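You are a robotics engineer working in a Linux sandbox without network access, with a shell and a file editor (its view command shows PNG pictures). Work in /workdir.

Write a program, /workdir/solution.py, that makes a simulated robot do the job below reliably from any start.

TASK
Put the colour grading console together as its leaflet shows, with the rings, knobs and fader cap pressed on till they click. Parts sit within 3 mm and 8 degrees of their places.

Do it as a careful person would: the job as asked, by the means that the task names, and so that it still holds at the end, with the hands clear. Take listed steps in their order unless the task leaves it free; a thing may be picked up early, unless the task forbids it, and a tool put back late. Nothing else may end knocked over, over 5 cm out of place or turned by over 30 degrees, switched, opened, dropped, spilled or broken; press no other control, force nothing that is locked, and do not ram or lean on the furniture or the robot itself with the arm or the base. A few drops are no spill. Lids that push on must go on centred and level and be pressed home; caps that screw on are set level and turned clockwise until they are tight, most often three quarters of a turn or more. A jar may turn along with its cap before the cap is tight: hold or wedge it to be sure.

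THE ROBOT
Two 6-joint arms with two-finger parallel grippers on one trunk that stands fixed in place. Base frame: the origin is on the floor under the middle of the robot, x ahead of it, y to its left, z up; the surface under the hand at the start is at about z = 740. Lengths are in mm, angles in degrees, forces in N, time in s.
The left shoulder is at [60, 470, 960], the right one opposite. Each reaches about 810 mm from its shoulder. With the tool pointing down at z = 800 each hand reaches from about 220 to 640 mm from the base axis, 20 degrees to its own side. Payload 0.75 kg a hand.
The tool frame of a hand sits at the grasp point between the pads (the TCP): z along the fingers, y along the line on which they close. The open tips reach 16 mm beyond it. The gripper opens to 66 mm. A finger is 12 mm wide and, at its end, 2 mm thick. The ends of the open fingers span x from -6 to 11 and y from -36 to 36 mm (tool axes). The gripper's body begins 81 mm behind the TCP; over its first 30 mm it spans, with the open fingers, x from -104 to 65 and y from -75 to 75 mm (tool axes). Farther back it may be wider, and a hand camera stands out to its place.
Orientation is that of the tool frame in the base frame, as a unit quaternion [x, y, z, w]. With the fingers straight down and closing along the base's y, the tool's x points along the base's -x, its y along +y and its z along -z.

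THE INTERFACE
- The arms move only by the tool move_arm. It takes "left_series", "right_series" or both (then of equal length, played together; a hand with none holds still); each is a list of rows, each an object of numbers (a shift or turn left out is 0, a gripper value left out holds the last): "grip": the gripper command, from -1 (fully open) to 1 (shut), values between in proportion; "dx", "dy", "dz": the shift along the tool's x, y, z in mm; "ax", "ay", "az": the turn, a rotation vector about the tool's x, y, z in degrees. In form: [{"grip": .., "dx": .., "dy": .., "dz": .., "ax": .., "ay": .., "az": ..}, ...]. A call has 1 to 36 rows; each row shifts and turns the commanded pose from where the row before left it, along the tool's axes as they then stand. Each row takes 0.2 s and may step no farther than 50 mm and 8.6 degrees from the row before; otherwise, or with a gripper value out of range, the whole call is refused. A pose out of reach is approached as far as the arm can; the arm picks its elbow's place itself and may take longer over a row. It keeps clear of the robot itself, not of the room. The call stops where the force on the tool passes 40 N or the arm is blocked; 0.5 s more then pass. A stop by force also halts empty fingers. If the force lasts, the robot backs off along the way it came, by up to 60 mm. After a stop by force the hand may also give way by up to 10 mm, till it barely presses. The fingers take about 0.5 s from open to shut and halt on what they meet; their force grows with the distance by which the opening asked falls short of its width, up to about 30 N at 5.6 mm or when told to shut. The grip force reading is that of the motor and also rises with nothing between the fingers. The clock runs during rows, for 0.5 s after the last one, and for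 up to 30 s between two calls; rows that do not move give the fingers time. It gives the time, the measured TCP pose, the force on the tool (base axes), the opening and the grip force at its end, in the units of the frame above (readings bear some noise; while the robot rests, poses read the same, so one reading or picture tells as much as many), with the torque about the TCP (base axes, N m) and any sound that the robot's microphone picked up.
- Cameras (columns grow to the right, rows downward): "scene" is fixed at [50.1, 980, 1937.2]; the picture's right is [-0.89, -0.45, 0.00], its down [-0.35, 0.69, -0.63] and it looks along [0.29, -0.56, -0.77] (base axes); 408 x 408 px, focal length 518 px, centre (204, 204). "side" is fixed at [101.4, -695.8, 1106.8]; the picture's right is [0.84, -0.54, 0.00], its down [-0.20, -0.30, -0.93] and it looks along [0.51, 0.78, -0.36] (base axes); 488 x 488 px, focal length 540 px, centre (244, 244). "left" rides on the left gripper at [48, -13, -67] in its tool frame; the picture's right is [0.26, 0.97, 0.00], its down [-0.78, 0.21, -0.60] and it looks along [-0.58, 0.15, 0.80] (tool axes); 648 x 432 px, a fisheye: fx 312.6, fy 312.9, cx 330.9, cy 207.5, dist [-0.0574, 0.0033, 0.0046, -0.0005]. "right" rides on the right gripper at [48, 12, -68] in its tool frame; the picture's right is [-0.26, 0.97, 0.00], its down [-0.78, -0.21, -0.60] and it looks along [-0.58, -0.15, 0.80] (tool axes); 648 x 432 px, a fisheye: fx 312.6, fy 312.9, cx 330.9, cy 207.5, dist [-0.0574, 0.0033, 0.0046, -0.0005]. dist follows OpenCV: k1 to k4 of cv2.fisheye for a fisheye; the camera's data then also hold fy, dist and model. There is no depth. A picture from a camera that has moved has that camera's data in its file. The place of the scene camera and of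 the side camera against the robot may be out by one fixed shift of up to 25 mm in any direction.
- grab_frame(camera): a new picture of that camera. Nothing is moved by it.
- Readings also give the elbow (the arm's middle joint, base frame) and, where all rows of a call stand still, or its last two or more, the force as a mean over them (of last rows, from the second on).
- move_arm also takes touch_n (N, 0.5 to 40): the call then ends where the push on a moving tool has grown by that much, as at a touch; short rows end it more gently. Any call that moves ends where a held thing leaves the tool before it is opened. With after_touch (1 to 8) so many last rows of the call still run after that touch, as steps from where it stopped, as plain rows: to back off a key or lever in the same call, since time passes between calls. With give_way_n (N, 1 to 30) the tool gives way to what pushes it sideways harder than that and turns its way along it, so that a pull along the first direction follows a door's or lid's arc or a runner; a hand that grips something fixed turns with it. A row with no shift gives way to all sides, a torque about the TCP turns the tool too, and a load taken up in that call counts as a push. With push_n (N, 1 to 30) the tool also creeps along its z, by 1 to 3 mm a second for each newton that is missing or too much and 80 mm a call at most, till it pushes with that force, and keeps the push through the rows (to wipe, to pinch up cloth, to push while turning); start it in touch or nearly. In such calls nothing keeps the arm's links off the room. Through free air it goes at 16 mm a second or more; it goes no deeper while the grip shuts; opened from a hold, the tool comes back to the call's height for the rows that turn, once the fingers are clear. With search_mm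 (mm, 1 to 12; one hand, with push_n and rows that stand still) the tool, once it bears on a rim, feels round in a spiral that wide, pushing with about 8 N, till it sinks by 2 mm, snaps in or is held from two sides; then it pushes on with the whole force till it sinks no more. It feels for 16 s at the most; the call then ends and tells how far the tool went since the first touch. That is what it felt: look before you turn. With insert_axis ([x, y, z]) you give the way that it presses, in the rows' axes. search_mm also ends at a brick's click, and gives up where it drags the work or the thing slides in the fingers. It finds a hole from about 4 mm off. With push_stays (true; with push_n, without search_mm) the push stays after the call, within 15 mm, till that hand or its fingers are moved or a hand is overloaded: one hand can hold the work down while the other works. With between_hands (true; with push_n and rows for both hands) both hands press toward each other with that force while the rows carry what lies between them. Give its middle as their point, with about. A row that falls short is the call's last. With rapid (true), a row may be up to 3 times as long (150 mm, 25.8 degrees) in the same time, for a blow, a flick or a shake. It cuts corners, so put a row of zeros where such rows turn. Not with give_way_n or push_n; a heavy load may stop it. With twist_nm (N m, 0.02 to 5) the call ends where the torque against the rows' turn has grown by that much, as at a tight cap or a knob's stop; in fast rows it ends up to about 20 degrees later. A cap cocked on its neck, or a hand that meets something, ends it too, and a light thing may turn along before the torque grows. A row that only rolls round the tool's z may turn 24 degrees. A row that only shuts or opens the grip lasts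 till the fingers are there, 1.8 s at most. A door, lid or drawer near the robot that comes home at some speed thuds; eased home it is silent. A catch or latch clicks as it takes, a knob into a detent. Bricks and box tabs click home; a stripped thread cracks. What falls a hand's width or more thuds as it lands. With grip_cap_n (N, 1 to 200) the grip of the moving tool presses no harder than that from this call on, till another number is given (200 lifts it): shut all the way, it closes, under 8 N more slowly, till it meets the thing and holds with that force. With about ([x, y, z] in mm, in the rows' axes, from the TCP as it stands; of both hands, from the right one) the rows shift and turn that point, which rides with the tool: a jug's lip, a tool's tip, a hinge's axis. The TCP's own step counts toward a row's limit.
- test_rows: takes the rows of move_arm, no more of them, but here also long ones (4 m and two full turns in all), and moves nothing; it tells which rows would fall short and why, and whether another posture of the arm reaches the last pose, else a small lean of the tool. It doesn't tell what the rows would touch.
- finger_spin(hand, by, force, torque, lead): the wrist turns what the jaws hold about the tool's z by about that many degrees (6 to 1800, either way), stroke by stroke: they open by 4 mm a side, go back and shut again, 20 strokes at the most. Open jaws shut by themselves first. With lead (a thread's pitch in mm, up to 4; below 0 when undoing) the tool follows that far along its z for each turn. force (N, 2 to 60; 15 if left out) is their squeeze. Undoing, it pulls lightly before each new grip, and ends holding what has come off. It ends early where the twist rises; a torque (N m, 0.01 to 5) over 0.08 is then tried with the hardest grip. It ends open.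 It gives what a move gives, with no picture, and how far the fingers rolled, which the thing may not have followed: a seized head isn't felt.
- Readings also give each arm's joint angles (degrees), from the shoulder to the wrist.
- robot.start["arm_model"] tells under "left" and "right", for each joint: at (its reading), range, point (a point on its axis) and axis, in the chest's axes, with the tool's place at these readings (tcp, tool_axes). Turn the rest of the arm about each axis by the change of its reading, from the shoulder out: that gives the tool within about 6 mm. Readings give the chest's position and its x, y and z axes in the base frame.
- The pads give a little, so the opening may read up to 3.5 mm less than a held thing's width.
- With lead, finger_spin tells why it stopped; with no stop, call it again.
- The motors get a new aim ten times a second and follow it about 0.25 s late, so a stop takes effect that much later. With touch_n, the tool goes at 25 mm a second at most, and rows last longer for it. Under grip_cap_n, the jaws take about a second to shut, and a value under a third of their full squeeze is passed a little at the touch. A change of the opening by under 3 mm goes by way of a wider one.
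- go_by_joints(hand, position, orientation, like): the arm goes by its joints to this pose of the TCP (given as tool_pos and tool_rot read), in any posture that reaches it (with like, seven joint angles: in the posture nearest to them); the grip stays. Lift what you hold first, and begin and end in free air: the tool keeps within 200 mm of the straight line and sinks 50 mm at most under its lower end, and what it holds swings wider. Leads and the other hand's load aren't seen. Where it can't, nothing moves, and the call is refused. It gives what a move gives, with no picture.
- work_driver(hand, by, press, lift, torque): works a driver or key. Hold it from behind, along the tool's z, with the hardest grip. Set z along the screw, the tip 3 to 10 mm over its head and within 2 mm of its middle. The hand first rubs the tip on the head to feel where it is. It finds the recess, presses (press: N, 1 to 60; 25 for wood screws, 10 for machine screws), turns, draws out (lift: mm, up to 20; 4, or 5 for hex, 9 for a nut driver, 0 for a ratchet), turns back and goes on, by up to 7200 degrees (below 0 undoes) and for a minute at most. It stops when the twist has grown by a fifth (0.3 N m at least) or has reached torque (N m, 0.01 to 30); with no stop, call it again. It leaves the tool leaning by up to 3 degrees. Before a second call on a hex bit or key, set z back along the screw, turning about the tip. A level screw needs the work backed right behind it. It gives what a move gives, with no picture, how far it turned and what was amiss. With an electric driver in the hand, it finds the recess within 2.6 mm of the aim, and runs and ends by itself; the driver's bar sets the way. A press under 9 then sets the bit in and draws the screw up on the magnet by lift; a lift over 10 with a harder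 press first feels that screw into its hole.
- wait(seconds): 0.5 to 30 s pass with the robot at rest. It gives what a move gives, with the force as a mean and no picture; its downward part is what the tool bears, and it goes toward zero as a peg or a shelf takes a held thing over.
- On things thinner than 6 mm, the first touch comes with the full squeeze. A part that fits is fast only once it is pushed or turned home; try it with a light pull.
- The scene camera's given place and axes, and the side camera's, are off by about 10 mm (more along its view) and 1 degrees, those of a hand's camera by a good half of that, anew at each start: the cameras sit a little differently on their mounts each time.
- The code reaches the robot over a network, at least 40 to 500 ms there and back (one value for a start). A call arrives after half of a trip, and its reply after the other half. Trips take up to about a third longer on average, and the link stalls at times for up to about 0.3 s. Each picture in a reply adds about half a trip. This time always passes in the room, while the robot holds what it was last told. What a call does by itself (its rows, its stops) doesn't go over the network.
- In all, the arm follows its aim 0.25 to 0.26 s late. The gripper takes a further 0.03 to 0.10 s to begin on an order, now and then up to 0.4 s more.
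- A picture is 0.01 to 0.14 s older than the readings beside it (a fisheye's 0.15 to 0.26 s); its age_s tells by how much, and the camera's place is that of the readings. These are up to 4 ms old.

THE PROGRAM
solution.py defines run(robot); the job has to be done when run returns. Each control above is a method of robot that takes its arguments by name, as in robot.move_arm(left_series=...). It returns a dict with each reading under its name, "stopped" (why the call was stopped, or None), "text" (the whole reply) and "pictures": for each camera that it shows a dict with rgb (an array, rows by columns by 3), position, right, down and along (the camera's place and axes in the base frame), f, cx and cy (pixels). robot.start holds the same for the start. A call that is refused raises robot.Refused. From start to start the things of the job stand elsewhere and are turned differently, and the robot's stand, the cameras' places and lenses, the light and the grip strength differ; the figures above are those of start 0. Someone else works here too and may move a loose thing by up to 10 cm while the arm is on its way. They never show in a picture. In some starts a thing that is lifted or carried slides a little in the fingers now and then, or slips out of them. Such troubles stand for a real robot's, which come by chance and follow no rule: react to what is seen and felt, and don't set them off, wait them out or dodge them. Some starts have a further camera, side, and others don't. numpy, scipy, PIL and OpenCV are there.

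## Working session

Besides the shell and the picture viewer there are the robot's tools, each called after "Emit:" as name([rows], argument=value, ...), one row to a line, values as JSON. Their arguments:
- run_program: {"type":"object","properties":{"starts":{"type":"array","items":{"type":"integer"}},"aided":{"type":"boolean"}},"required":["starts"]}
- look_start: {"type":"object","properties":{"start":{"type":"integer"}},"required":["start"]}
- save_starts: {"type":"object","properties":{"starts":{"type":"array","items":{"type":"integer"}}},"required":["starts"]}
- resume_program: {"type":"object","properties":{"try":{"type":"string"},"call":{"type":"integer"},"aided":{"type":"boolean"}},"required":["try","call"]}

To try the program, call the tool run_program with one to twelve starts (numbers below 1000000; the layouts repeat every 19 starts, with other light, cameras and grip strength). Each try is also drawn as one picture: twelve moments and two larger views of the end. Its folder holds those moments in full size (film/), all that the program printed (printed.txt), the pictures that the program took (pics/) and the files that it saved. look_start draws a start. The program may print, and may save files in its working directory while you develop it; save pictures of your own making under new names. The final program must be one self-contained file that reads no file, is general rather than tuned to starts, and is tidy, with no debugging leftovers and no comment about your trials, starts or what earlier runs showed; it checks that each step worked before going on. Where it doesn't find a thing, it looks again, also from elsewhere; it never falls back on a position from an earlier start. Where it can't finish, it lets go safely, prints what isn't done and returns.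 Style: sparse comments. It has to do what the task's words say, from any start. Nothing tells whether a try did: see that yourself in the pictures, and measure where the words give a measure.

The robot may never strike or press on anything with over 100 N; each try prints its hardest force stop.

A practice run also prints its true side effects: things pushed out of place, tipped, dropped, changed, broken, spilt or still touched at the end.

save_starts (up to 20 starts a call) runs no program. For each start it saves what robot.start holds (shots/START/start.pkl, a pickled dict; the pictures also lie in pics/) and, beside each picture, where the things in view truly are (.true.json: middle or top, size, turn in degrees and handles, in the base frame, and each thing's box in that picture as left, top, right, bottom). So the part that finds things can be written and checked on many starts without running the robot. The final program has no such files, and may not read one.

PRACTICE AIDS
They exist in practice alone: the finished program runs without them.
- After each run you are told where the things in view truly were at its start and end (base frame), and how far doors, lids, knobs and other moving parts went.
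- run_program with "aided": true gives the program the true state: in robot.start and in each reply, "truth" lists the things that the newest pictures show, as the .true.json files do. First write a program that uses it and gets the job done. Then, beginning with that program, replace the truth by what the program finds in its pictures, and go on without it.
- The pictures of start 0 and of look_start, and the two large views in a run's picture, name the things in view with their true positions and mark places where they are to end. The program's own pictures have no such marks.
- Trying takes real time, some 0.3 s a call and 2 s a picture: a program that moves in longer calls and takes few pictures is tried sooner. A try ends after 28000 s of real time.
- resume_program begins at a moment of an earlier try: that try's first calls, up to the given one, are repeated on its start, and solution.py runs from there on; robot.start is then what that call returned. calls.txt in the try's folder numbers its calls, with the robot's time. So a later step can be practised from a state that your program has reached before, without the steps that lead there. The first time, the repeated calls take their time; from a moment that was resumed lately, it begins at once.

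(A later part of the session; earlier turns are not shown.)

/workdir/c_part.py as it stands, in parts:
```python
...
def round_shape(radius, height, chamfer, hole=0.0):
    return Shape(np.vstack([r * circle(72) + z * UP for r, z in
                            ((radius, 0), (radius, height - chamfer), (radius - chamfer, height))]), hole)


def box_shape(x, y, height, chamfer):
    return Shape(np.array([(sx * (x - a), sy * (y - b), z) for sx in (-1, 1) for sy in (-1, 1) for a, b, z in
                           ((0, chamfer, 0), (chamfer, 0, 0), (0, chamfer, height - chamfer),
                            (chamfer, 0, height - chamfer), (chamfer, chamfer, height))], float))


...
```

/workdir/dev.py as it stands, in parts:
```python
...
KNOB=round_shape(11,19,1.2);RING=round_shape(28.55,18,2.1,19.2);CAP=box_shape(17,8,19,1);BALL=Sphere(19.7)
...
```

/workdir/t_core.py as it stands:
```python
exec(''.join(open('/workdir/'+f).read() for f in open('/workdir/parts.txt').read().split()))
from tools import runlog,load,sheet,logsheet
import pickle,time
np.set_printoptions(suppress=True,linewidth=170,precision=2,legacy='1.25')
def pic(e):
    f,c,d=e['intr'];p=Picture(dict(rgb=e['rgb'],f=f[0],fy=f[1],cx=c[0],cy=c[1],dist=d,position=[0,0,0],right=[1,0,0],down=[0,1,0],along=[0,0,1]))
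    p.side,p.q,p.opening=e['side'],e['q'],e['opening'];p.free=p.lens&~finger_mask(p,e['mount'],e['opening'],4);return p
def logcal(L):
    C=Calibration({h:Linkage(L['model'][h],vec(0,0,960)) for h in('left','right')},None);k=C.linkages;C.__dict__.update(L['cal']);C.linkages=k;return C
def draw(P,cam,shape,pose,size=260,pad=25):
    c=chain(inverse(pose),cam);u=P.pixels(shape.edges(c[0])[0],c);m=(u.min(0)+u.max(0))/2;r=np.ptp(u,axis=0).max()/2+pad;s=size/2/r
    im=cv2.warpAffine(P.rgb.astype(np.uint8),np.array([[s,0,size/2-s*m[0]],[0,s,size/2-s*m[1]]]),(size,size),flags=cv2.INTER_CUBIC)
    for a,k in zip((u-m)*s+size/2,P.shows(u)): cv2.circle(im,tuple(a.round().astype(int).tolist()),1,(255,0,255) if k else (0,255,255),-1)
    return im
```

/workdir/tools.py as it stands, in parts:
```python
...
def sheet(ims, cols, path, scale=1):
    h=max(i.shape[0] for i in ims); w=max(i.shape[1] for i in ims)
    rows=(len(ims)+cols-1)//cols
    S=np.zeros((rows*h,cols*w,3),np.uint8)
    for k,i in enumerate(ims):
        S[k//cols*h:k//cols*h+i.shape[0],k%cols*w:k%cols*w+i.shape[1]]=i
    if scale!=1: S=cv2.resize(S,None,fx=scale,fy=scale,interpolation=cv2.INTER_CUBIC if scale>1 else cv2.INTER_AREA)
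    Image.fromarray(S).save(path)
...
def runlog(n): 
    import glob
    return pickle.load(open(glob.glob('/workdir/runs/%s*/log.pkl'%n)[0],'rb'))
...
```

Emit:
run_program(starts=[0], aided=true)

```text
start 0: the program ran to its end; ended at 376 s after 319 calls; force stops 1, the hardest at 40 N; side effects: none; picture: runs/009_start0/film.png
truly, at the start (base frame, mm): grading console case middle [488.0, -100.0, 763.0], turned -84.0 degrees; trackball middle [504.0, 117.0, 765.0], turned -93.0 degrees; trackball middle [574.0, 113.0, 765.0], turned -93.0 degrees; trackball middle [644.0, 109.0, 765.0], turned -93.0 degrees; black trackball ring middle [636.0, -288.0, 749.0], turned 94.0 degrees; grey trackball ring middle [399.0, -315.0, 749.0], turned 110.0 degrees; white trackball ring middle [539.0, -309.0, 749.0], turned 102.0 degrees; red trim knob middle [434.0, 145.0, 749.0], turned 115.0 degrees; green trim knob middle [571.0, 234.0, 749.0], turned 87.0 degrees; blue trim knob middle [523.0, 242.0, 749.0], turned 87.0 degrees; yellow fader cap middle [658.0, 182.0, 749.0], turned 6.0 degrees; brass thumb nut middle [440.0, -475.0, 747.0], turned 90.0 degrees; brass thumb nut middle [500.0, -475.0, 747.0], turned 90.0 degrees; red film gate middle [575.0, -468.0, 760.0], turned -5.0 degrees; white guide roller middle [433.0, -540.0, 752.0], turned -90.0 degrees; white guide roller middle [491.0, -540.0, 752.0], turned -90.0 degrees
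truly, at the end (base frame, mm): grading console case middle [478.0, -105.0, 763.0], turned -87.0 degrees; trackball middle [504.0, 117.0, 765.0], turned -93.0 degrees; trackball middle [574.0, 113.0, 765.0], turned -93.0 degrees; trackball middle [644.0, 109.0, 765.0], turned -93.0 degrees; black trackball ring middle [636.0, -288.0, 749.0], turned 94.0 degrees; grey trackball ring middle [448.0, -106.0, 781.0], turned 124.0 degrees; white trackball ring middle [471.0, -328.0, 749.0], turned 102.0 degrees; red trim knob middle [524.0, 15.0, 784.0], turned 103.0 degrees; green trim knob middle [526.0, -32.0, 784.0], turned 63.0 degrees; blue trim knob middle [546.0, -98.0, 783.0], turned 43.0 degrees; yellow fader cap middle [658.0, 182.0, 749.0], turned 6.0 degrees; brass thumb nut middle [440.0, -475.0, 747.0], turned 90.0 degrees; brass thumb nut middle [500.0, -475.0, 747.0], turned 90.0 degrees; red film gate middle [575.0, -468.0, 760.0], turned -5.0 degrees; ball rest middle [574.0, 113.0, 744.0], turned -93.0 degrees; white guide roller middle [433.0, -540.0, 752.0], turned -90.0 degrees
```

```bash
cd /workdir; tail -n +17 runs/009*/out.txt | sed 's/lag \[[^]]*\]//' | cut -c1-190
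```

```text
red trim [434.52 146.85 740.7 ] 0.8333333333333334 1.0
      settle [ 1.31 -3.08  2.95] [ 0.    0.    0.    1.28 -0.81 -1.23] [ 0.16  0.04  0.03  0.2  -0.73  0.02]
down t68.6 l [433.13 150.13 760.11] [ 1.97 -1.49  0.17 -0.24 -0.18  0.3 ]  F [-9.5  7.6  5. ] op 40.2 0.1  
grip t69.7 l [433.32 149.63 760.12] [ 2.16 -1.99  0.18 -0.24 -0.33 -0.07]  F [-6.   5.3  5.7] op 20.7 30.1  
held [-2.79  0.77 19.52] [-0.25 -1.06 -0.04  0.32 -0.07  0.1 ] 0.6923076923076923 0.5416666666666666
hover (0.178031681950688, 142, 0.8606060606060606) [489.57 -97.64 -83.76]
      settle [ 0.61 -0.35  0.66] [ 0.    0.    0.    0.   -0.21  0.  ] [-0.02  0.03  0.41  0.01 -0.62  0.04]
      settle [ 0.29 -0.46  2.95] [ 0.   -0.27  0.    0.    0.    0.  ] [-0.03 -0.23  0.57  0.09 -0.61 -0.13]
      settle [ 0.1  -0.47  3.26] [ 0.   -0.3   0.    0.    0.13  0.  ] [-0.   -0.06  0.12  0.04 -0.13 -0.01]
      settle [ 0.1  -0.37  3.15] [ 0.   -0.29  0.    0.    0.14  0.  ] [ 0.01 -0.02 -0.01 -0.06  0.26  0.02]
      settle [ 0.72 -0.88  3.16] [ 0.   -0.27  0.    0.   -0.11  0.  ] [-0.02 -0.07 -0.02  0.02  0.38  0.03]
      settle [ 1.42 -1.56  2.67] [ 0.   -0.19  0.    0.1  -0.47  0.  ] [ 0.02 -0.24 -0.09 -0.11 -0.43 -0.08]
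above 3 t85.0 l [529.21  30.24 810.46] [ 2.65  2.26  4.04 -0.44 -0.3   0.05]  F [ 11.3 -10.3  -5.7] op 20.7 29.7  
  try t86.3 l [530.44  29.25 809.84] [ 3.88  1.27  3.42 -0.87 -0.73  0.12]  F [ 14.1 -13.1  -2.6] op 20.6 30.1  
      settle [-2.54 -1.04 -4.12] [ 0.    0.38  0.    0.81  0.   -0.61] [ 0.03  0.39  0.04  0.96  0.08 -0.65]
      settle [0.6  0.43 0.25] [ 0.    0.    0.   -0.23  0.    0.  ] [ 0.01  0.43 -0.43  0.    0.5  -0.13]
      settle [ 1.41 -0.06  2.94] [ 0.   -0.26  0.   -0.29 -0.12  0.  ] [ 0.04 -0.02 -0.36 -0.94 -0.08  0.21]
      settle [-1.6  -0.68  0.67] [0.   0.   0.   0.5  0.23 0.  ] [ 0.01 -0.    0.08  0.79 -0.02 -0.01]
      settle [0.19 1.03 0.85] [ 0.    0.    0.   -0.3   0.16  0.  ] [ 0.01 -0.01  0.15 -0.02 -0.03 -0.35]
      settle [0.64 0.7  1.64] [ 0.    0.    0.   -0.31  0.    0.48] [-0.01 -0.04  0.01 -0.47  0.09  0.44]
above 2 t94.0 l [528.11  30.02 807.97] [ 1.55  2.04  1.55  0.17  0.1  -0.09]  F [-3.2  1.3 -3.5] op 20.6 30.5  
  try t95.1 l [529.03  29.41 807.77] [ 2.47  1.44  1.34 -0.03 -0.22 -0.09]  F [ 12.8 -11.5   0.5] op 20.6 29.8  
      settle [-0.52 -0.65  0.67] [0.   0.   0.   0.27 0.   0.  ] [ 0.05 -0.03  0.24  0.38 -0.09 -0.05]
      settle [1.11 0.14 1.64] [ 0.    0.    0.   -0.26 -0.22  0.  ] [ 0.01 -0.05  0.61 -0.09 -0.79 -0.47]
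      settle [ 0.86 -0.04  4.06] [ 0.   -0.38  0.   -0.19  0.11  0.49] [ 0.04 -0.02 -0.3  -0.35  0.52  0.84]
      settle [ 0.8  -0.67  2.66] [ 0.   -0.23  0.    0.   -0.13  0.  ] [ 0.01 -0.78  0.21 -0.11 -0.14  0.06]
      settle [-0.52  0.23 -4.92] [ 0.    0.46  0.    0.   -0.19  0.  ] [-0.02 -0.02  0.05  0.25 -0.45 -0.06]
      settle [-1.22  1.41 -5.33] [0.   0.45 0.   0.   0.21 0.  ] [ 0.01  0.03  0.3  -0.31 -0.18 -0.01]
above 1.5 t103.0 l [528.8   28.86 812.64] [ 2.23  0.89  6.22 -0.24 -0.71  0.23]  F [-4.   2.7  1.9] op 20.6 30.0  
  try t104.4 l [528.91  28.56 806.25] [ 2.35  0.59 -0.17 -0.2  -0.66  0.25]  F [-19.1  18.2   3.7] op 20.6 29.8  
      settle [ 2.04 -0.12  3.45] [ 0.   -0.3   0.   -0.41 -0.24  0.  ] [-0.01 -0.32  0.13 -0.52 -0.19 -0.4 ]
      settle [ 0.24 -0.83  0.67] [ 0.    0.    0.    0.17 -0.22  0.  ] [ 0.   -0.03 -0.49  0.02  0.23  0.37]
      settle [-0.77  0.25 -2.42] [0.   0.21 0.   0.11 0.   0.  ] [ 0.05 -0.04  0.48  0.2  -0.5  -0.03]
      settle [ 0.22  0.76 -0.42] [ 0.    0.    0.   -0.25  0.1   0.  ] [ 0.02  0.02 -0.03 -0.45  0.07  0.07]
above 1 t110.8 l [527.6   28.85 809.64] [ 1.04  0.88  3.22 -0.2  -0.73  0.1 ]  F [-1.2  1.  -0.3] op 20.6 29.8  
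  try t112.0 l [527.7   28.66 809.84] [ 1.14  0.68  3.42 -0.22 -0.75  0.1 ]  F [-8.4  8.4  2. ] op 20.6 29.9  
      settle [-1.31  1.11 -5.53] [0.   0.48 0.   0.   0.15 0.  ] [ 0.02  0.53 -0.25  0.18  0.25  0.  ]
      settle [ 0.07  0.94 -0.84] [ 0.    0.    0.   -0.25  0.17  0.  ] [ 0.    0.01 -0.   -0.   -0.01 -0.  ]
      settle [ 0.07  0.94 -0.74] [ 0.    0.    0.   -0.25  0.17  0.  ] [ 0.    0.04  0.46 -0.76 -0.21  0.07]
      settle [-0.41 -1.76  2.57] [ 0.   -0.21  0.    0.52 -0.08  0.  ] [-0.01 -0.03 -0.4   0.5   0.28  0.05]
above 0.5 t117.6 l [527.02  28.41 809.46] [ 0.45  0.44  3.04  0.42  0.18 -0.01]  F [-8.5  8.7 -3.6] op 20.6 29.9  
  try t118.9 l [528.74  27.02 810.06] [ 2.18 -0.95  3.64 -0.   -0.34  0.06]  F [ 13.2 -10.5   0.3] op 20.6 29.9  
      settle [ 1.65  1.15 -3.33] [ 0.    0.32  0.   -0.62 -0.39  0.  ] [-0.01  0.25  0.03 -0.76 -0.63  0.03]
      settle [-0.95  0.13 -0.73] [0.   0.   0.   0.17 0.24 0.  ] [ 0.01  0.11 -0.02 -0.13  0.28 -0.02]
      settle [-0.24 -0.76  0.67] [ 0.    0.    0.    0.24 -0.1   0.  ] [ 0.02  0.08 -0.03  0.22 -0.01 -0.03]
above 0 t123.7 l [526.2   28.14 808.16] [-0.36  0.16  1.74  0.26 -0.25 -0.14]  F [-16.8  15.7   1.8] op 20.6 29.7  
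  try t124.8 l [526.54  27.4  805.26] [-0.02 -0.57 -1.16  0.14 -0.03 -0.04]  F [-7.   6.1  3.6] op 20.6 30.6  
push 0 t125.8 l [527.44  26.73 804.88] [ 0.88 -1.25 10.46 -0.32 -0.1  -0.06]  F [-8.8  8.1 10.7] op 20.6 30.4  
push 5 t126.9 l [528.4   25.4  803.27] [ 1.84 -2.57  8.85 -0.84 -0.44  0.07]  F [-15.6  13.7  11.7] op 20.6 29.9  
push 10 t127.9 l [527.41  26.58 795.68] [ 0.84 -1.4   1.26 -0.42 -0.05  0.05]  F [ 0.5 -0.5 14. ] op 20.6 29.5  
push 15 t129.1 l [527.58  26.5  794.39] [ 1.02 -1.47 -0.04 -0.22 -0.03 -0.04]  F [-17.3  17.5  15.8] op 20.6 30.0  
push 20 t130.1 l [527.5   26.69 793.68] [ 0.94 -1.28 -0.74 -0.28 -0.09  0.03]  F [-9.9 10.8 21.1] op 20.6 30.1  
push 25 t131.2 l [527.62  26.68 793.49] [ 1.06 -1.3  -0.93 -0.35  0.1   0.1 ]  F [-14.1  12.9  24.5] op 20.6 29.8  
push 30 t132.2 l [528.02  26.58 792.39] [ 1.46 -1.4  -2.03 -0.42  0.07  0.13]  F [-16.7  14.3  26.4] op 20.7 29.7  ['heard: snap']
ease t135.1 l [527.91  26.38 792.3 ] [-0.11 -0.2  -0.09  0.09  0.22 -0.28]  F [-9.5  9.2  5.1] op 20.0 30.3  
green trim [569.29 236.89 740.95] 0.4583333333333333 1.0
      settle [-2.88 -0.01 -2.94] [ 0.    0.    0.   -0.24  0.9   0.33] [ 0.    0.11  0.2  -0.27  0.73  0.13]
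      settle [ 1.02 -0.67  0.25] [ 0.    0.    0.    0.66 -0.32 -0.44] [ 0.   -0.02  0.05  1.46 -0.26 -1.05]
down t147.5 l [562.93 240.97 758.14] [-0.85 -0.33 -0.03 -0.24  0.28  0.04]  F [-1.4 -0.3  6.4] op 39.9 0.1  
grip t148.6 l [563.23 241.07 758.04] [-0.55 -0.22 -0.13 -0.26  0.18  0.03]  F [-4.5  0.8  6.7] op 20.4 30.7  
held [-2.06 -0.89 18.64] [-0.8   0.87  3.34 -0.03 -0.06 -0.02] 0.6410256410256411 0.5416666666666666
hover (0.25438816046047436, 195, 0.8227848101265823) [489.58 -97.74 -83.76]
      settle [ 0.77  1.11 -0.55] [ 0.    0.    0.   -0.54  0.    0.  ] [-0.03  0.3   0.13  0.01 -0.05 -0.47]
      settle [1.36 0.03 3.75] [ 0.   -0.33  0.   -0.38  0.    0.45] [ 0.03 -0.01 -0.17 -1.02  0.35  0.79]
      settle [ 0.26 -1.76  3.56] [ 0.   -0.26  0.    0.46 -0.21  0.  ] [-0.02 -0.02 -0.01  0.37 -0.16  0.18]
      settle [ 0.26 -0.86  2.86] [ 0.   -0.23  0.    0.18  0.   -0.4 ] [ 0.01 -0.08 -0.04  0.66 -0.01 -0.76]
      settle [1.07 0.72 1.35] [ 0.    0.    0.   -0.48 -0.11  0.32] [ 0.   -0.06 -0.04 -0.6   0.03  0.49]
above -2.5 t163.0 l [527.81 -16.54 809.84] [-1.74 -1.48  2.23  0.46 -0.42  0.07]  F [-1.4  1.5 -6.1] op 20.4 29.7  
  try t164.2 l [529.49 -17.69 811.54] [-0.06 -2.64  3.94  0.04 -0.89  0.19]  F [ 13.4 -13.9  -4. ] op 20.4 29.8  
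      settle [-0.39  2.76 -4.05] [ 0.    0.24  0.   -0.77  0.48  0.49] [-0.17 -0.03 -0.32 -0.51  0.72  0.46]
      settle [-1.85  0.16 -5.14] [0.   0.44 0.   0.44 0.12 0.  ] [ 0.01  0.36 -0.19  0.12  0.28  0.06]
      settle [-0.76 -0.03 -1.86] [0.   0.   0.   0.18 0.18 0.  ] [ 0.01 -0.01  0.07 -0.03 -0.14  0.18]
      settle [-0.86  0.06 -1.66] [ 0.    0.    0.    0.18  0.22 -0.34] [-0.03  0.16  0.03  0.49  0.56 -0.47]
      settle [ 1.54 -0.6   1.03] [ 0.    0.    0.   -0.16 -0.5   0.  ] [-0.05  0.06 -0.05  0.09 -0.15 -0.31]
      settle [ 0.81 -0.57  1.14] [ 0.    0.    0.    0.   -0.32  0.  ] [-0.02  0.07 -0.14 -0.4  -0.21  0.03]
above -2 t171.7 l [528.97 -15.63 809.76] [-0.58 -0.57  2.16  0.5   0.17 -0.24]  F [-17.2  16.8   4.2] op 20.4 29.4  
  try t172.9 l [529.91 -17.14 806.17] [ 0.36 -2.08 -1.43  0.09 -0.07 -0.18]  F [-2.3  1.5  4.3] op 20.4 29.9  
      settle [-0.32 -0.27 -1.16] [0.   0.   0.   0.16 0.   0.  ] [-0.01 -0.03  0.23  0.17 -0.42 -0.15]
      settle [-0.5   0.11 -0.76] [0.   0.   0.   0.   0.15 0.  ] [ 0.01 -0.01  0.7   0.21 -0.31 -0.17]
      settle [ 1.29 -0.98  3.24] [ 0.   -0.23  0.    0.   -0.32  0.  ] [-0.   -0.04 -0.02 -0.    0.22  0.07]
      settle [ 1.7  -1.28  3.04] [ 0.   -0.19  0.    0.   -0.52 -0.32] [ 0.01 -0.45 -0.07  0.22 -0.59 -0.27]
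      settle [-0.4   1.28 -3.76] [ 0.    0.29  0.   -0.29  0.13  0.  ] [-0.03 -0.06 -0.01 -0.31 -0.09 -0.63]
      settle [-1.5   0.78 -4.54] [0.   0.36 0.   0.15 0.24 0.52] [-0.03 -0.   -0.02 -0.01  0.48  0.89]
above -1.5 t180.7 l [529.06 -15.89 814.55] [-0.5  -0.83  6.95 -0.43 -0.16  0.24]  F [-8.2  7.5  0.7] op 20.4 30.4  
  try t182.2 l [529.58 -16.   808.26] [ 0.03 -0.94  0.66 -0.42 -0.17  0.36]  F [-13.   10.6   4.9] op 20.4 29.7  
      settle [-0.54  0.06 -5.95] [ 0.    0.56  0.    0.19 -0.31  0.  ] [-0.    0.48 -0.02  0.56 -0.72 -0.43]
      settle [-0.69  1.59 -1.95] [ 0.    0.    0.   -0.37  0.51  0.  ] [-0.03  0.19 -0.06 -0.48  0.45  0.21]
      settle [-0.44 -0.53  0.84] [0.   0.   0.   0.27 0.   0.  ] [ 0.01  0.01  0.03  0.3   0.02 -0.12]
above -1 t187.3 l [528.52 -15.75 809.56] [-1.04 -0.69  1.96  0.    0.23 -0.04]  F [-4.   2.6  2.4] op 20.4 30.3  
  try t188.4 l [528.8  -15.92 806.07] [-0.75 -0.86 -1.53 -0.03  0.15 -0.02]  F [-6.3  6.8  4. ] op 20.4 29.9  
      settle [-0.24  0.96 -2.66] [ 0.    0.2   0.   -0.23  0.09  0.  ] [-0.15 -0.    0.72  0.3  -0.36 -0.4 ]
      settle [ 0.28 -1.24  1.43] [ 0.    0.    0.    0.34 -0.33  0.  ] [ 0.01 -0.02  0.52  0.15 -0.87  0.08]
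      settle [-0.04 -0.94  3.24] [ 0.   -0.27  0.    0.28  0.    0.  ] [-0.01 -0.01 -0.01  0.63  0.32 -0.19]
      settle [ 1.67 -0.33  3.23] [ 0.   -0.25  0.   -0.31 -0.26  0.  ] [ 0.   -0.99  0.28 -0.19 -0.64 -0.1 ]
      settle [-1.22  1.31 -7.46] [0.   0.62 0.   0.   0.   0.  ] [-0.01 -0.03  0.06 -0.52  0.15  0.59]
      settle [-1.63 -0.17 -6.84] [ 0.    0.62  0.    0.53 -0.14 -0.65] [ 0.01  0.28 -0.01  0.61 -0.36 -0.85]
above 0 t196.5 l [530.59 -16.28 815.15] [ 1.04 -1.22  7.54 -1.08 -0.66 -0.08]  F [-0.3  1.3  4.7] op 20.4 29.7  
  try t198.0 l [529.54 -15.54 800.17] [-0.01 -0.48 -7.43 -0.69 -0.22 -0.1 ]  F [-15.5  14.4   4.9] op 20.4 30.0  
push 0 t199.0 l [529.14 -15.74 795.69] [-0.41 -0.68  0.09 -0.47  0.07 -0.24]  F [-19.4  17.6   3.6] op 20.4 29.5  
push 5 t200.0 l [529.17 -15.56 791.69] [-0.38 -0.51 -3.92 -0.27  0.1  -0.34]  F [-16.1  13.8   4.7] op 20.4 30.0  
push 10 t201.1 l [529.75 -15.44 790.38] [ 0.2  -0.39 -5.22 -0.24 -0.13 -0.17]  F [-9.5 10.   9.6] op 20.4 30.3  ['heard: snap']
push 15 t202.1 l [529.88 -15.67 790.39] [ 0.33 -0.62 -5.21 -0.27 -0.16 -0.59]  F [-9.2  7.9 13.4] op 20.4 30.3  
push 20 t203.1 l [530.06 -15.75 790.29] [ 0.51 -0.7  -5.31 -0.15 -0.08 -0.73]  F [-10.3  10.1  18.3] op 20.4 30.0  
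push 25 t204.2 l [530.19 -15.77 790.2 ] [ 0.63 -0.72 -5.41 -0.26 -0.04 -0.69]  F [-6.3  4.9 23.4] op 20.4 29.9  
push 30 t205.2 l [530.28 -15.96 789.99] [ 0.73 -0.9  -5.61 -0.42  0.03 -0.54]  F [-19.3  18.2  26.1] op 20.3 30.5  
ease t208.1 l [529.98 -16.35 790.2 ] [-0.31 -0.39  0.21 -0.09  0.07 -0.23]  F [-6.7  6.1  6.9] op 20.3 29.7  
blue trim [524.85 243.21 741.14] 0.4444444444444444 1.0
      settle [-3.35 -1.69 -3.57] [ 0.    0.    0.   -3.63  0.15  3.59] [ 0.09  0.15 -0.08 -2.72  0.42  2.99]
      settle [-0.8   1.15 -2.27] [ 0.    0.    0.   -0.8  -0.47  0.68] [ 0.03  0.04 -0.1  -0.68 -0.46  0.4 ]
down t221.6 l [520.05 247.16 756.21] [ 0.75 -0.72  0.68 -0.27  0.06 -0.14]  F [ 0.  -0.9  5.2] op 40.1 0.1  
grip t222.6 l [520.44 247.66 756.21] [ 1.14 -0.22  0.69 -0.43  0.05 -0.04]  F [-1.8 -0.7  5.6] op 20.0 29.6  
held [-5.76 -0.15 15.25] [-0.61  0.25  0.97  0.26  0.19  0.27] 0.6388888888888888 0.5
hover (0.6034419334387497, 167, 0.8477157360406091) [489.78 -97.69 -83.77]
      settle [2.78 0.99 0.81] [ 0.    0.    0.   -1.12 -0.55  0.45] [-0.05  0.35 -0.55 -0.17 -0.93 -0.02]
      settle [-1.22  2.22 -0.6 ] [ 0.    0.    0.   -0.86  0.86  0.58] [ 0.    0.04 -0.04 -0.99  0.76  0.43]
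      settle [-0.41 -0.03  1.92] [0.   0.   0.   0.   0.11 0.  ] [-0.01  0.05 -0.06 -0.49  0.43  0.21]
      settle [-0.07 -1.25  3.31] [ 0.   -0.23  0.    0.5   0.    0.  ] [-0.02 -0.01 -0.01  0.67  0.1   0.14]
      settle [ 0.72 -0.53  2.9 ] [ 0.   -0.22  0.    0.   -0.11  0.  ] [-0.   -0.   -0.02 -0.38 -0.09  0.47]
      settle [-0.06 -0.97  2.81] [ 0.   -0.21  0.    0.37  0.   -0.49] [ 0.02 -0.1   0.01  0.78  0.24 -0.92]
above 0 t239.1 l [534.88 -64.59 804.26] [-1.49 -0.19  1.4   0.68  0.16 -0.28]  F [ 0.  -0.6 -6.6] op 20.0 30.1  
  try t240.2 l [536.35 -64.95 805.76] [-0.01 -0.55  2.9   0.32 -0.17 -0.36]  F [ 12.9 -13.3  -5.8] op 20.0 30.1  
push 0 t241.6 l [539.74 -69.41 811.96] [ 3.38 -5.01 21.1  -1.44 -1.19 -0.04]  F [-1.8  2.6  2.1] op 20.0 30.1  
push 5 t242.9 l [539.56 -70.4  812.26] [ 3.2  -6.01 21.4  -1.87 -1.37 -0.29]  F [ 1.9 -3.6  3.5] op 20.0 29.3  
push 10 t244.1 l [538.37 -67.55 800.67] [ 2.   -3.16  9.81 -1.05 -0.67  0.02]  F [-4.8  4.4  4.8] op 20.0 29.6  
push 15 t245.4 l [538.99 -68.07 800.77] [ 2.63 -3.68  9.91 -1.19 -0.61 -0.05]  F [-13.8  13.2   9.1] op 20.0 29.7  
push 20 t246.6 l [539.29 -68.36 800.56] [ 2.93 -3.96  9.7  -1.23 -0.78 -0.03]  F [-5.9  6.4 12.4] op 20.0 30.2  
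push 25 t247.9 l [540.   -69.24 800.17] [ 3.64 -4.84  9.31 -1.73 -0.84  0.21]  F [ 3.9 -2.8 15. ] op 20.0 29.9  
push 30 t249.1 l [540.8  -69.93 800.08] [ 4.43 -5.54  9.22 -1.81 -0.86  0.12]  F [-11.8  11.4  20.6] op 20.0 30.5  
ease t252.8 l [542.4  -70.8  801.49] [ 1.6  -0.87  1.41 -0.38 -0.36  0.07]  F [10.7 -9.8 -4. ] op 20.0 30.1  
grey trackball ring [ 403.06 -313.58  740.69] 0.7291666666666666 1.0
      settle [1.44 0.17 0.88] [ 0.    0.    0.   -0.17 -0.41  0.37] [-0.17  0.27  0.06  0.02 -0.5   0.01]
      settle [0.65 1.06 2.66] [ 0.    0.    0.    0.42 -0.28  0.  ] [-0.    0.02  0.01  0.01 -0.12  0.93]
      settle [0.35 0.95 2.75] [ 0.    0.    0.    0.41 -0.19 -1.19] [-0.01 -0.06  0.04  1.14 -0.48 -2.15]
      settle [-0.4  -1.44  2.27] [ 0.    0.    0.   -0.67  0.24  0.83] [ 0.02 -0.02  0.11 -0.88  0.02  1.12]
down t269.9 r [ 398.3  -317.94  759.84] [-1.74 -1.96 -1.52 -0.02  0.32 -0.2 ]  F [-9.4 -3.7  4.8] op 66.2 0.0  
grip t271.6 r [ 400.5  -317.74  759.54] [ 0.46 -1.76 -1.82  0.02  0.33 -0.06]  F [-2.1  0.1  3.4] op 56.2 30.2  
held [ 4.83 -0.41 19.62] [-0.84  0.45 -1.39  0.15 -0.03  0.06] 0.5511811023622047 0.8819444444444444
hover (0.5093710363592104, 125, 0.8278145695364238) [489.78 -97.79 -83.75]
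      settle [-1.75 -0.69 -0.62] [0.   0.   0.   0.2  0.51 0.  ] [ 0.06 -0.05  0.46  0.36 -0.07  0.04]
      settle [ 1.03 -0.37  1.13] [ 0.    0.    0.   -0.31 -0.16  0.  ] [ 0.04  0.01  0.03 -0.16  0.01 -0.17]
      settle [ 1.12 -0.08  1.42] [ 0.    0.    0.   -0.26 -0.23  0.  ] [ 0.02  0.06 -0.01 -0.26 -0.12  0.07]
      settle [0.52 0.11 1.9 ] [ 0.    0.    0.    0.   -0.13  0.  ] [-0.02  0.02 -0.01 -0.13 -0.    0.07]
      settle [0.12 0.5  1.99] [ 0.    0.    0.    0.1  -0.12  0.  ] [ 0.02  0.02 -0.01  0.05 -0.12 -0.  ]
      settle [0.03 0.   2.08] [ 0.   -0.23  0.    0.    0.18  0.  ] [ 0.03  0.03 -0.03  0.    0.38  0.02]
above 4 t286.9 r [ 453.1  -103.3   798.17] [-3.82  2.33  7.69 -0.32  0.21 -0.01]  F [-4.3 -4.9 -4.7] op 56.2 29.8  
  try t288.1 r [ 454.97 -101.55  798.92] [-1.95  4.08  8.44  0.2  -0.3  -0.09]  F [0.  0.5 0.4] op 56.2 30.2  
      settle [-0.82 -4.43 -5.06] [-0.19  0.38  0.27 -0.32  0.29  0.  ] [-0.33  0.37  0.42 -0.34  0.13  0.32]
      settle [-0.73  1.18  0.6 ] [ 0.    0.    0.    0.45  0.   -0.63] [-0.09  0.09  0.02  0.42  0.09 -0.93]
      settle [0.06 1.3  1.54] [ 0.    0.    0.    0.32 -0.25  0.  ] [-0.01  0.18 -0.03  0.34  0.01 -0.06]
      settle [0.99 0.85 3.06] [ 0.   -0.33  0.    0.   -0.11  0.  ] [ 0.02  0.1  -0.02 -0.1  -0.24 -0.05]
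      settle [0.39 0.53 3.84] [ 0.   -0.42  0.    0.    0.16  0.  ] [-0.03 -0.06  0.05  0.26  0.24 -0.17]
      settle [1.47 0.74 3.58] [ 0.   -0.38  0.   -0.13 -0.14  0.  ] [-0.01 -0.98 -0.06 -0.43 -0.22  0.21]
above 3 t295.7 r [ 457.17 -102.62  806.43] [ 0.25  3.01 15.95  0.85 -0.4   0.21]  F [10.8  9.1 -6. ] op 56.2 29.8  
  try t297.6 r [ 459.32 -100.51  804.02] [ 2.4   5.12 13.54  1.95 -1.52  0.28]  F [8.  6.9 0.5] op 56.2 30.2  
      settle [-1.57  1.34 -0.21] [0.   0.   0.   0.67 0.1  0.  ] [-0.02  0.11 -0.09  0.69 -0.08  0.03]
      settle [-0.64 -0.42  0.32] [0.   0.   0.   0.   0.22 0.  ] [ 0.    0.12 -0.18  0.11  0.34 -0.07]
above 2 t301.5 r [ 455.61 -103.77  799.83] [-1.31  1.86  9.35  0.3   0.59 -0.16]  F [1.5 2.4 3.1] op 56.2 30.0  
  try t303.0 r [ 456.59 -102.71  795.25] [-0.33  2.92  4.77  0.58  0.33 -0.18]  F [1.7 0.1 6.5] op 56.2 29.8  
      settle [-1.28  0.6  -1.33] [0.   0.   0.   0.42 0.17 0.  ] [ 0.02  0.1   0.04  0.47  0.21 -0.15]
      settle [ 0.7   0.23 -0.17] [ 0.   0.   0.   0.  -0.2  0. ] [ 0.02  0.15 -0.    0.31 -0.   -0.01]
      settle [ 1.72 -0.35  1.15] [ 0.    0.    0.   -0.45 -0.31  0.  ] [ 0.   -0.01  0.06 -0.31 -0.81  0.01]
      settle [-0.75 -1.3   1.18] [ 0.    0.    0.   -0.17  0.4   0.  ] [-0.03  0.04 -0.01 -0.59  0.67  0.23]
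      settle [-0.31  1.8   1.79] [ 0.    0.    0.    0.52 -0.27  0.  ] [ 0.02 -0.02  0.03  0.61 -0.2  -0.19]
      settle [ 0.61 -0.08  1.71] [ 0.    0.    0.   -0.15 -0.12  0.  ] [ 0.02  0.02 -0.02 -0.21  0.01  0.01]
above 1 t310.9 r [ 455.93 -105.11  798.68] [-0.99  0.52  8.2   0.17  0.07  0.08]  F [-5.  -4.4  2.8] op 56.2 29.7  
  try t312.1 r [ 457.48 -104.07  795.01] [ 0.56  1.56  4.53  0.48 -0.31  0.06]  F [1.7 0.8 7.2] op 56.2 29.7  
      settle [-1.6  -1.15 -3.65] [0.   0.38 0.   0.   0.26 0.  ] [-0.02  0.46  0.01  0.03  0.2  -0.02]
above 0 t315.3 r [ 457.05 -105.91  799.68] [ 0.13 -0.28  9.2  -0.08  0.1   0.29]  F [-6.5 -5.6  2. ] op 56.2 29.4  
  try t316.7 r [ 457.53 -105.7   792.06] [ 0.61 -0.07  1.58 -0.14  0.13  0.24]  F [-6.5 -5.4  5.5] op 56.2 29.7  
push 0 t317.6 r [ 457.62 -105.6   792.06] [ 0.7   0.03  1.58 -0.11  0.1   0.24]  F [-4.6 -5.4  4.5] op 56.2 29.9  
push 5 t318.6 r [ 457.73 -105.87  790.97] [ 0.8  -0.25  0.49 -0.1   0.04  0.19]  F [-2.8 -5.1  8.6] op 56.2 29.7  ['heard: snap']
push 10 t319.6 r [ 457.63 -106.08  790.87] [ 0.71 -0.45  0.39 -0.19  0.03  0.22]  F [-3.  -3.3 14. ] op 56.2 29.2  
push 15 t320.7 r [ 457.83 -105.99  790.86] [ 0.91 -0.36  0.38 -0.28  0.15  0.21]  F [-15.7 -14.9  18.7] op 56.2 30.2  
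push 20 t321.7 r [ 457.92 -106.1   790.85] [ 1.   -0.47  0.37 -0.26  0.25  0.17]  F [-17.5 -14.4  21.3] op 56.2 29.6  
push 25 t322.8 r [ 458.04 -106.09  790.84] [ 1.12 -0.46  0.36 -0.31  0.33  0.21]  F [-19.2 -17.4  25.4] op 56.2 29.6  
push 30 t323.8 r [ 458.13 -105.67  788.65] [ 1.21 -0.04 -1.82 -0.33  0.21  0.53]  F [-11.9 -11.8  28.3] op 56.2 29.7  
ease t326.0 r [ 457.75 -105.37  788.73] [-0.38  0.3   0.07 -0.15  0.22  0.06]  F [-7.2 -7.   3.8] op 56.2 29.5  
white trackball ring [ 540.78 -306.79  740.64] 0.0 1.0
down t336.1 r [ 539.09 -307.67  761.63] [ 0.83  0.74 -0.01  0.04 -0.09  0.09]  F [2.3 1.3 4.5] op 66.1 0.0  
grip t337.3 r [ 537.19 -308.28  759.03] [-1.07  0.13 -2.62  0.    0.02  0.09]  F [4.3 1.7 3.1] op 0.1 22.5  
held [ 1.86  0.17 20.99] [ 0.   -0.18  0.    0.    0.    0.  ] 0.0 0.5138888888888888
hover (0.5485446457786354, 73, 0.5703125) [489.64 -97.93 -83.76]
      settle [ 0.4   0.3  -0.05] [ 0.    0.    0.    0.   -0.14  0.  ] [-0.08  0.1  -0.05  0.11 -0.04 -0.12]
      settle [0.08 0.5  0.57] [ 0.    0.    0.    0.12 -0.1   0.  ] [ 0.    0.1  -0.18  0.28 -0.43  0.16]
      settle [-1.37 -1.53  0.64] [ 0.    0.    0.   -0.19  0.56  0.  ] [ 0.01  0.   -0.   -0.04  0.11  0.02]
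      settle [-1.07 -1.32  0.64] [ 0.    0.    0.   -0.18  0.46  0.  ] [-0.01  0.04 -0.04 -0.45  0.68 -0.07]
      settle [-0.03  1.11  0.77] [ 0.    0.    0.    0.31 -0.16  0.  ] [-0.02  0.03 -0.    0.3   0.01 -0.08]
      settle [0.49 0.53 0.99] [ 0.   0.   0.   0.  -0.2  0. ] [ 0.    0.03 -0.05  0.    0.03  0.  ]
above 0 t355.4 r [ 468.49 -197.46  802.63] [-0.39 -0.43  9.01 -0.12  0.58  0.12]  F [-7.8 -4.6  2.6] op 0.1 22.7  
  try t356.8 r [ 469.16 -196.73  794.41] [ 0.28  0.31  0.8  -0.08  0.54  0.14]  F [-7.8 -5.8  3. ] op 0.1 23.0  
push 0 t357.7 r [ 471.02 -194.68  794.05] [ 2.15  2.36  0.44  0.58  0.03 -0.14]  F [-2.8 -2.1  4.2] op 0.1 23.9  
push 5 t358.8 r [ 470.82 -194.67  790.54] [ 1.94  2.37 -3.07  0.52  0.13 -0.13]  F [ 0.9 -0.1  4.3] op 0.1 23.0  
push 10 t360.0 r [ 469.53 -195.68  786.19] [ 0.65  1.36 -7.42  0.27  0.51 -0.19]  F [-0.5 -1.2  3.4] op 0.1 23.0  
push 15 t361.2 r [ 468.03 -196.4   782.26] [ -0.84   0.63 -11.35   0.01   0.9   -0.18]  F [0.3 0.2 4.1] op 0.1 22.8  
push 20 t362.2 r [ 467.54 -197.01  780.03] [ -1.33   0.03 -13.58  -0.16   1.09  -0.17]  F [-8.6 -4.9  9.5] op 0.1 23.4  
push 25 t363.3 r [ 467.65 -197.    779.94] [ -1.23   0.04 -13.68  -0.16   1.09  -0.17]  F [-9.6 -7.5 13.2] op 0.1 23.1  
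push 30 t364.3 r [ 467.75 -197.1   779.92] [ -1.12  -0.07 -13.69  -0.21   1.17  -0.18]  F [-1.7 -0.8 18.1] op 0.1 22.8  
ease t365.8 r [ 468.53 -196.15  780.1 ] [ 0.77  0.95  0.18  0.19  0.32 -0.06]  F [-12.5 -10.    5.1] op 0.1 22.9  
```

```bash
cd /workdir; cat > t_h.py <<'EOF'
from t_core import *
import sys
L=runlog(sys.argv[1]);KNOB=round_shape(11,19,1.2);RING=round_shape(28.55,18,2.1,19.2);CAP=box_shape(17,8,19,1);ims=[]
for i,e in enumerate(L['log']):
    if 'held' in e:
        sh=KNOB if 'trim' in e['tag'] else CAP if 'yel' in e['tag'] else RING
        ims.append([draw(pic(k),e['mount'],sh,e['held'],250,30) for k in(e,L['log'][i+1])]+[cv2.resize(L['log'][i+2]['rgb'][:330,165:495],(250,250))])
sheet([a[k] for k in range(3) for a in ims],len(ims),'tmp/a.png')
EOF
python t_h.py 009
```

```text
(no output)
```

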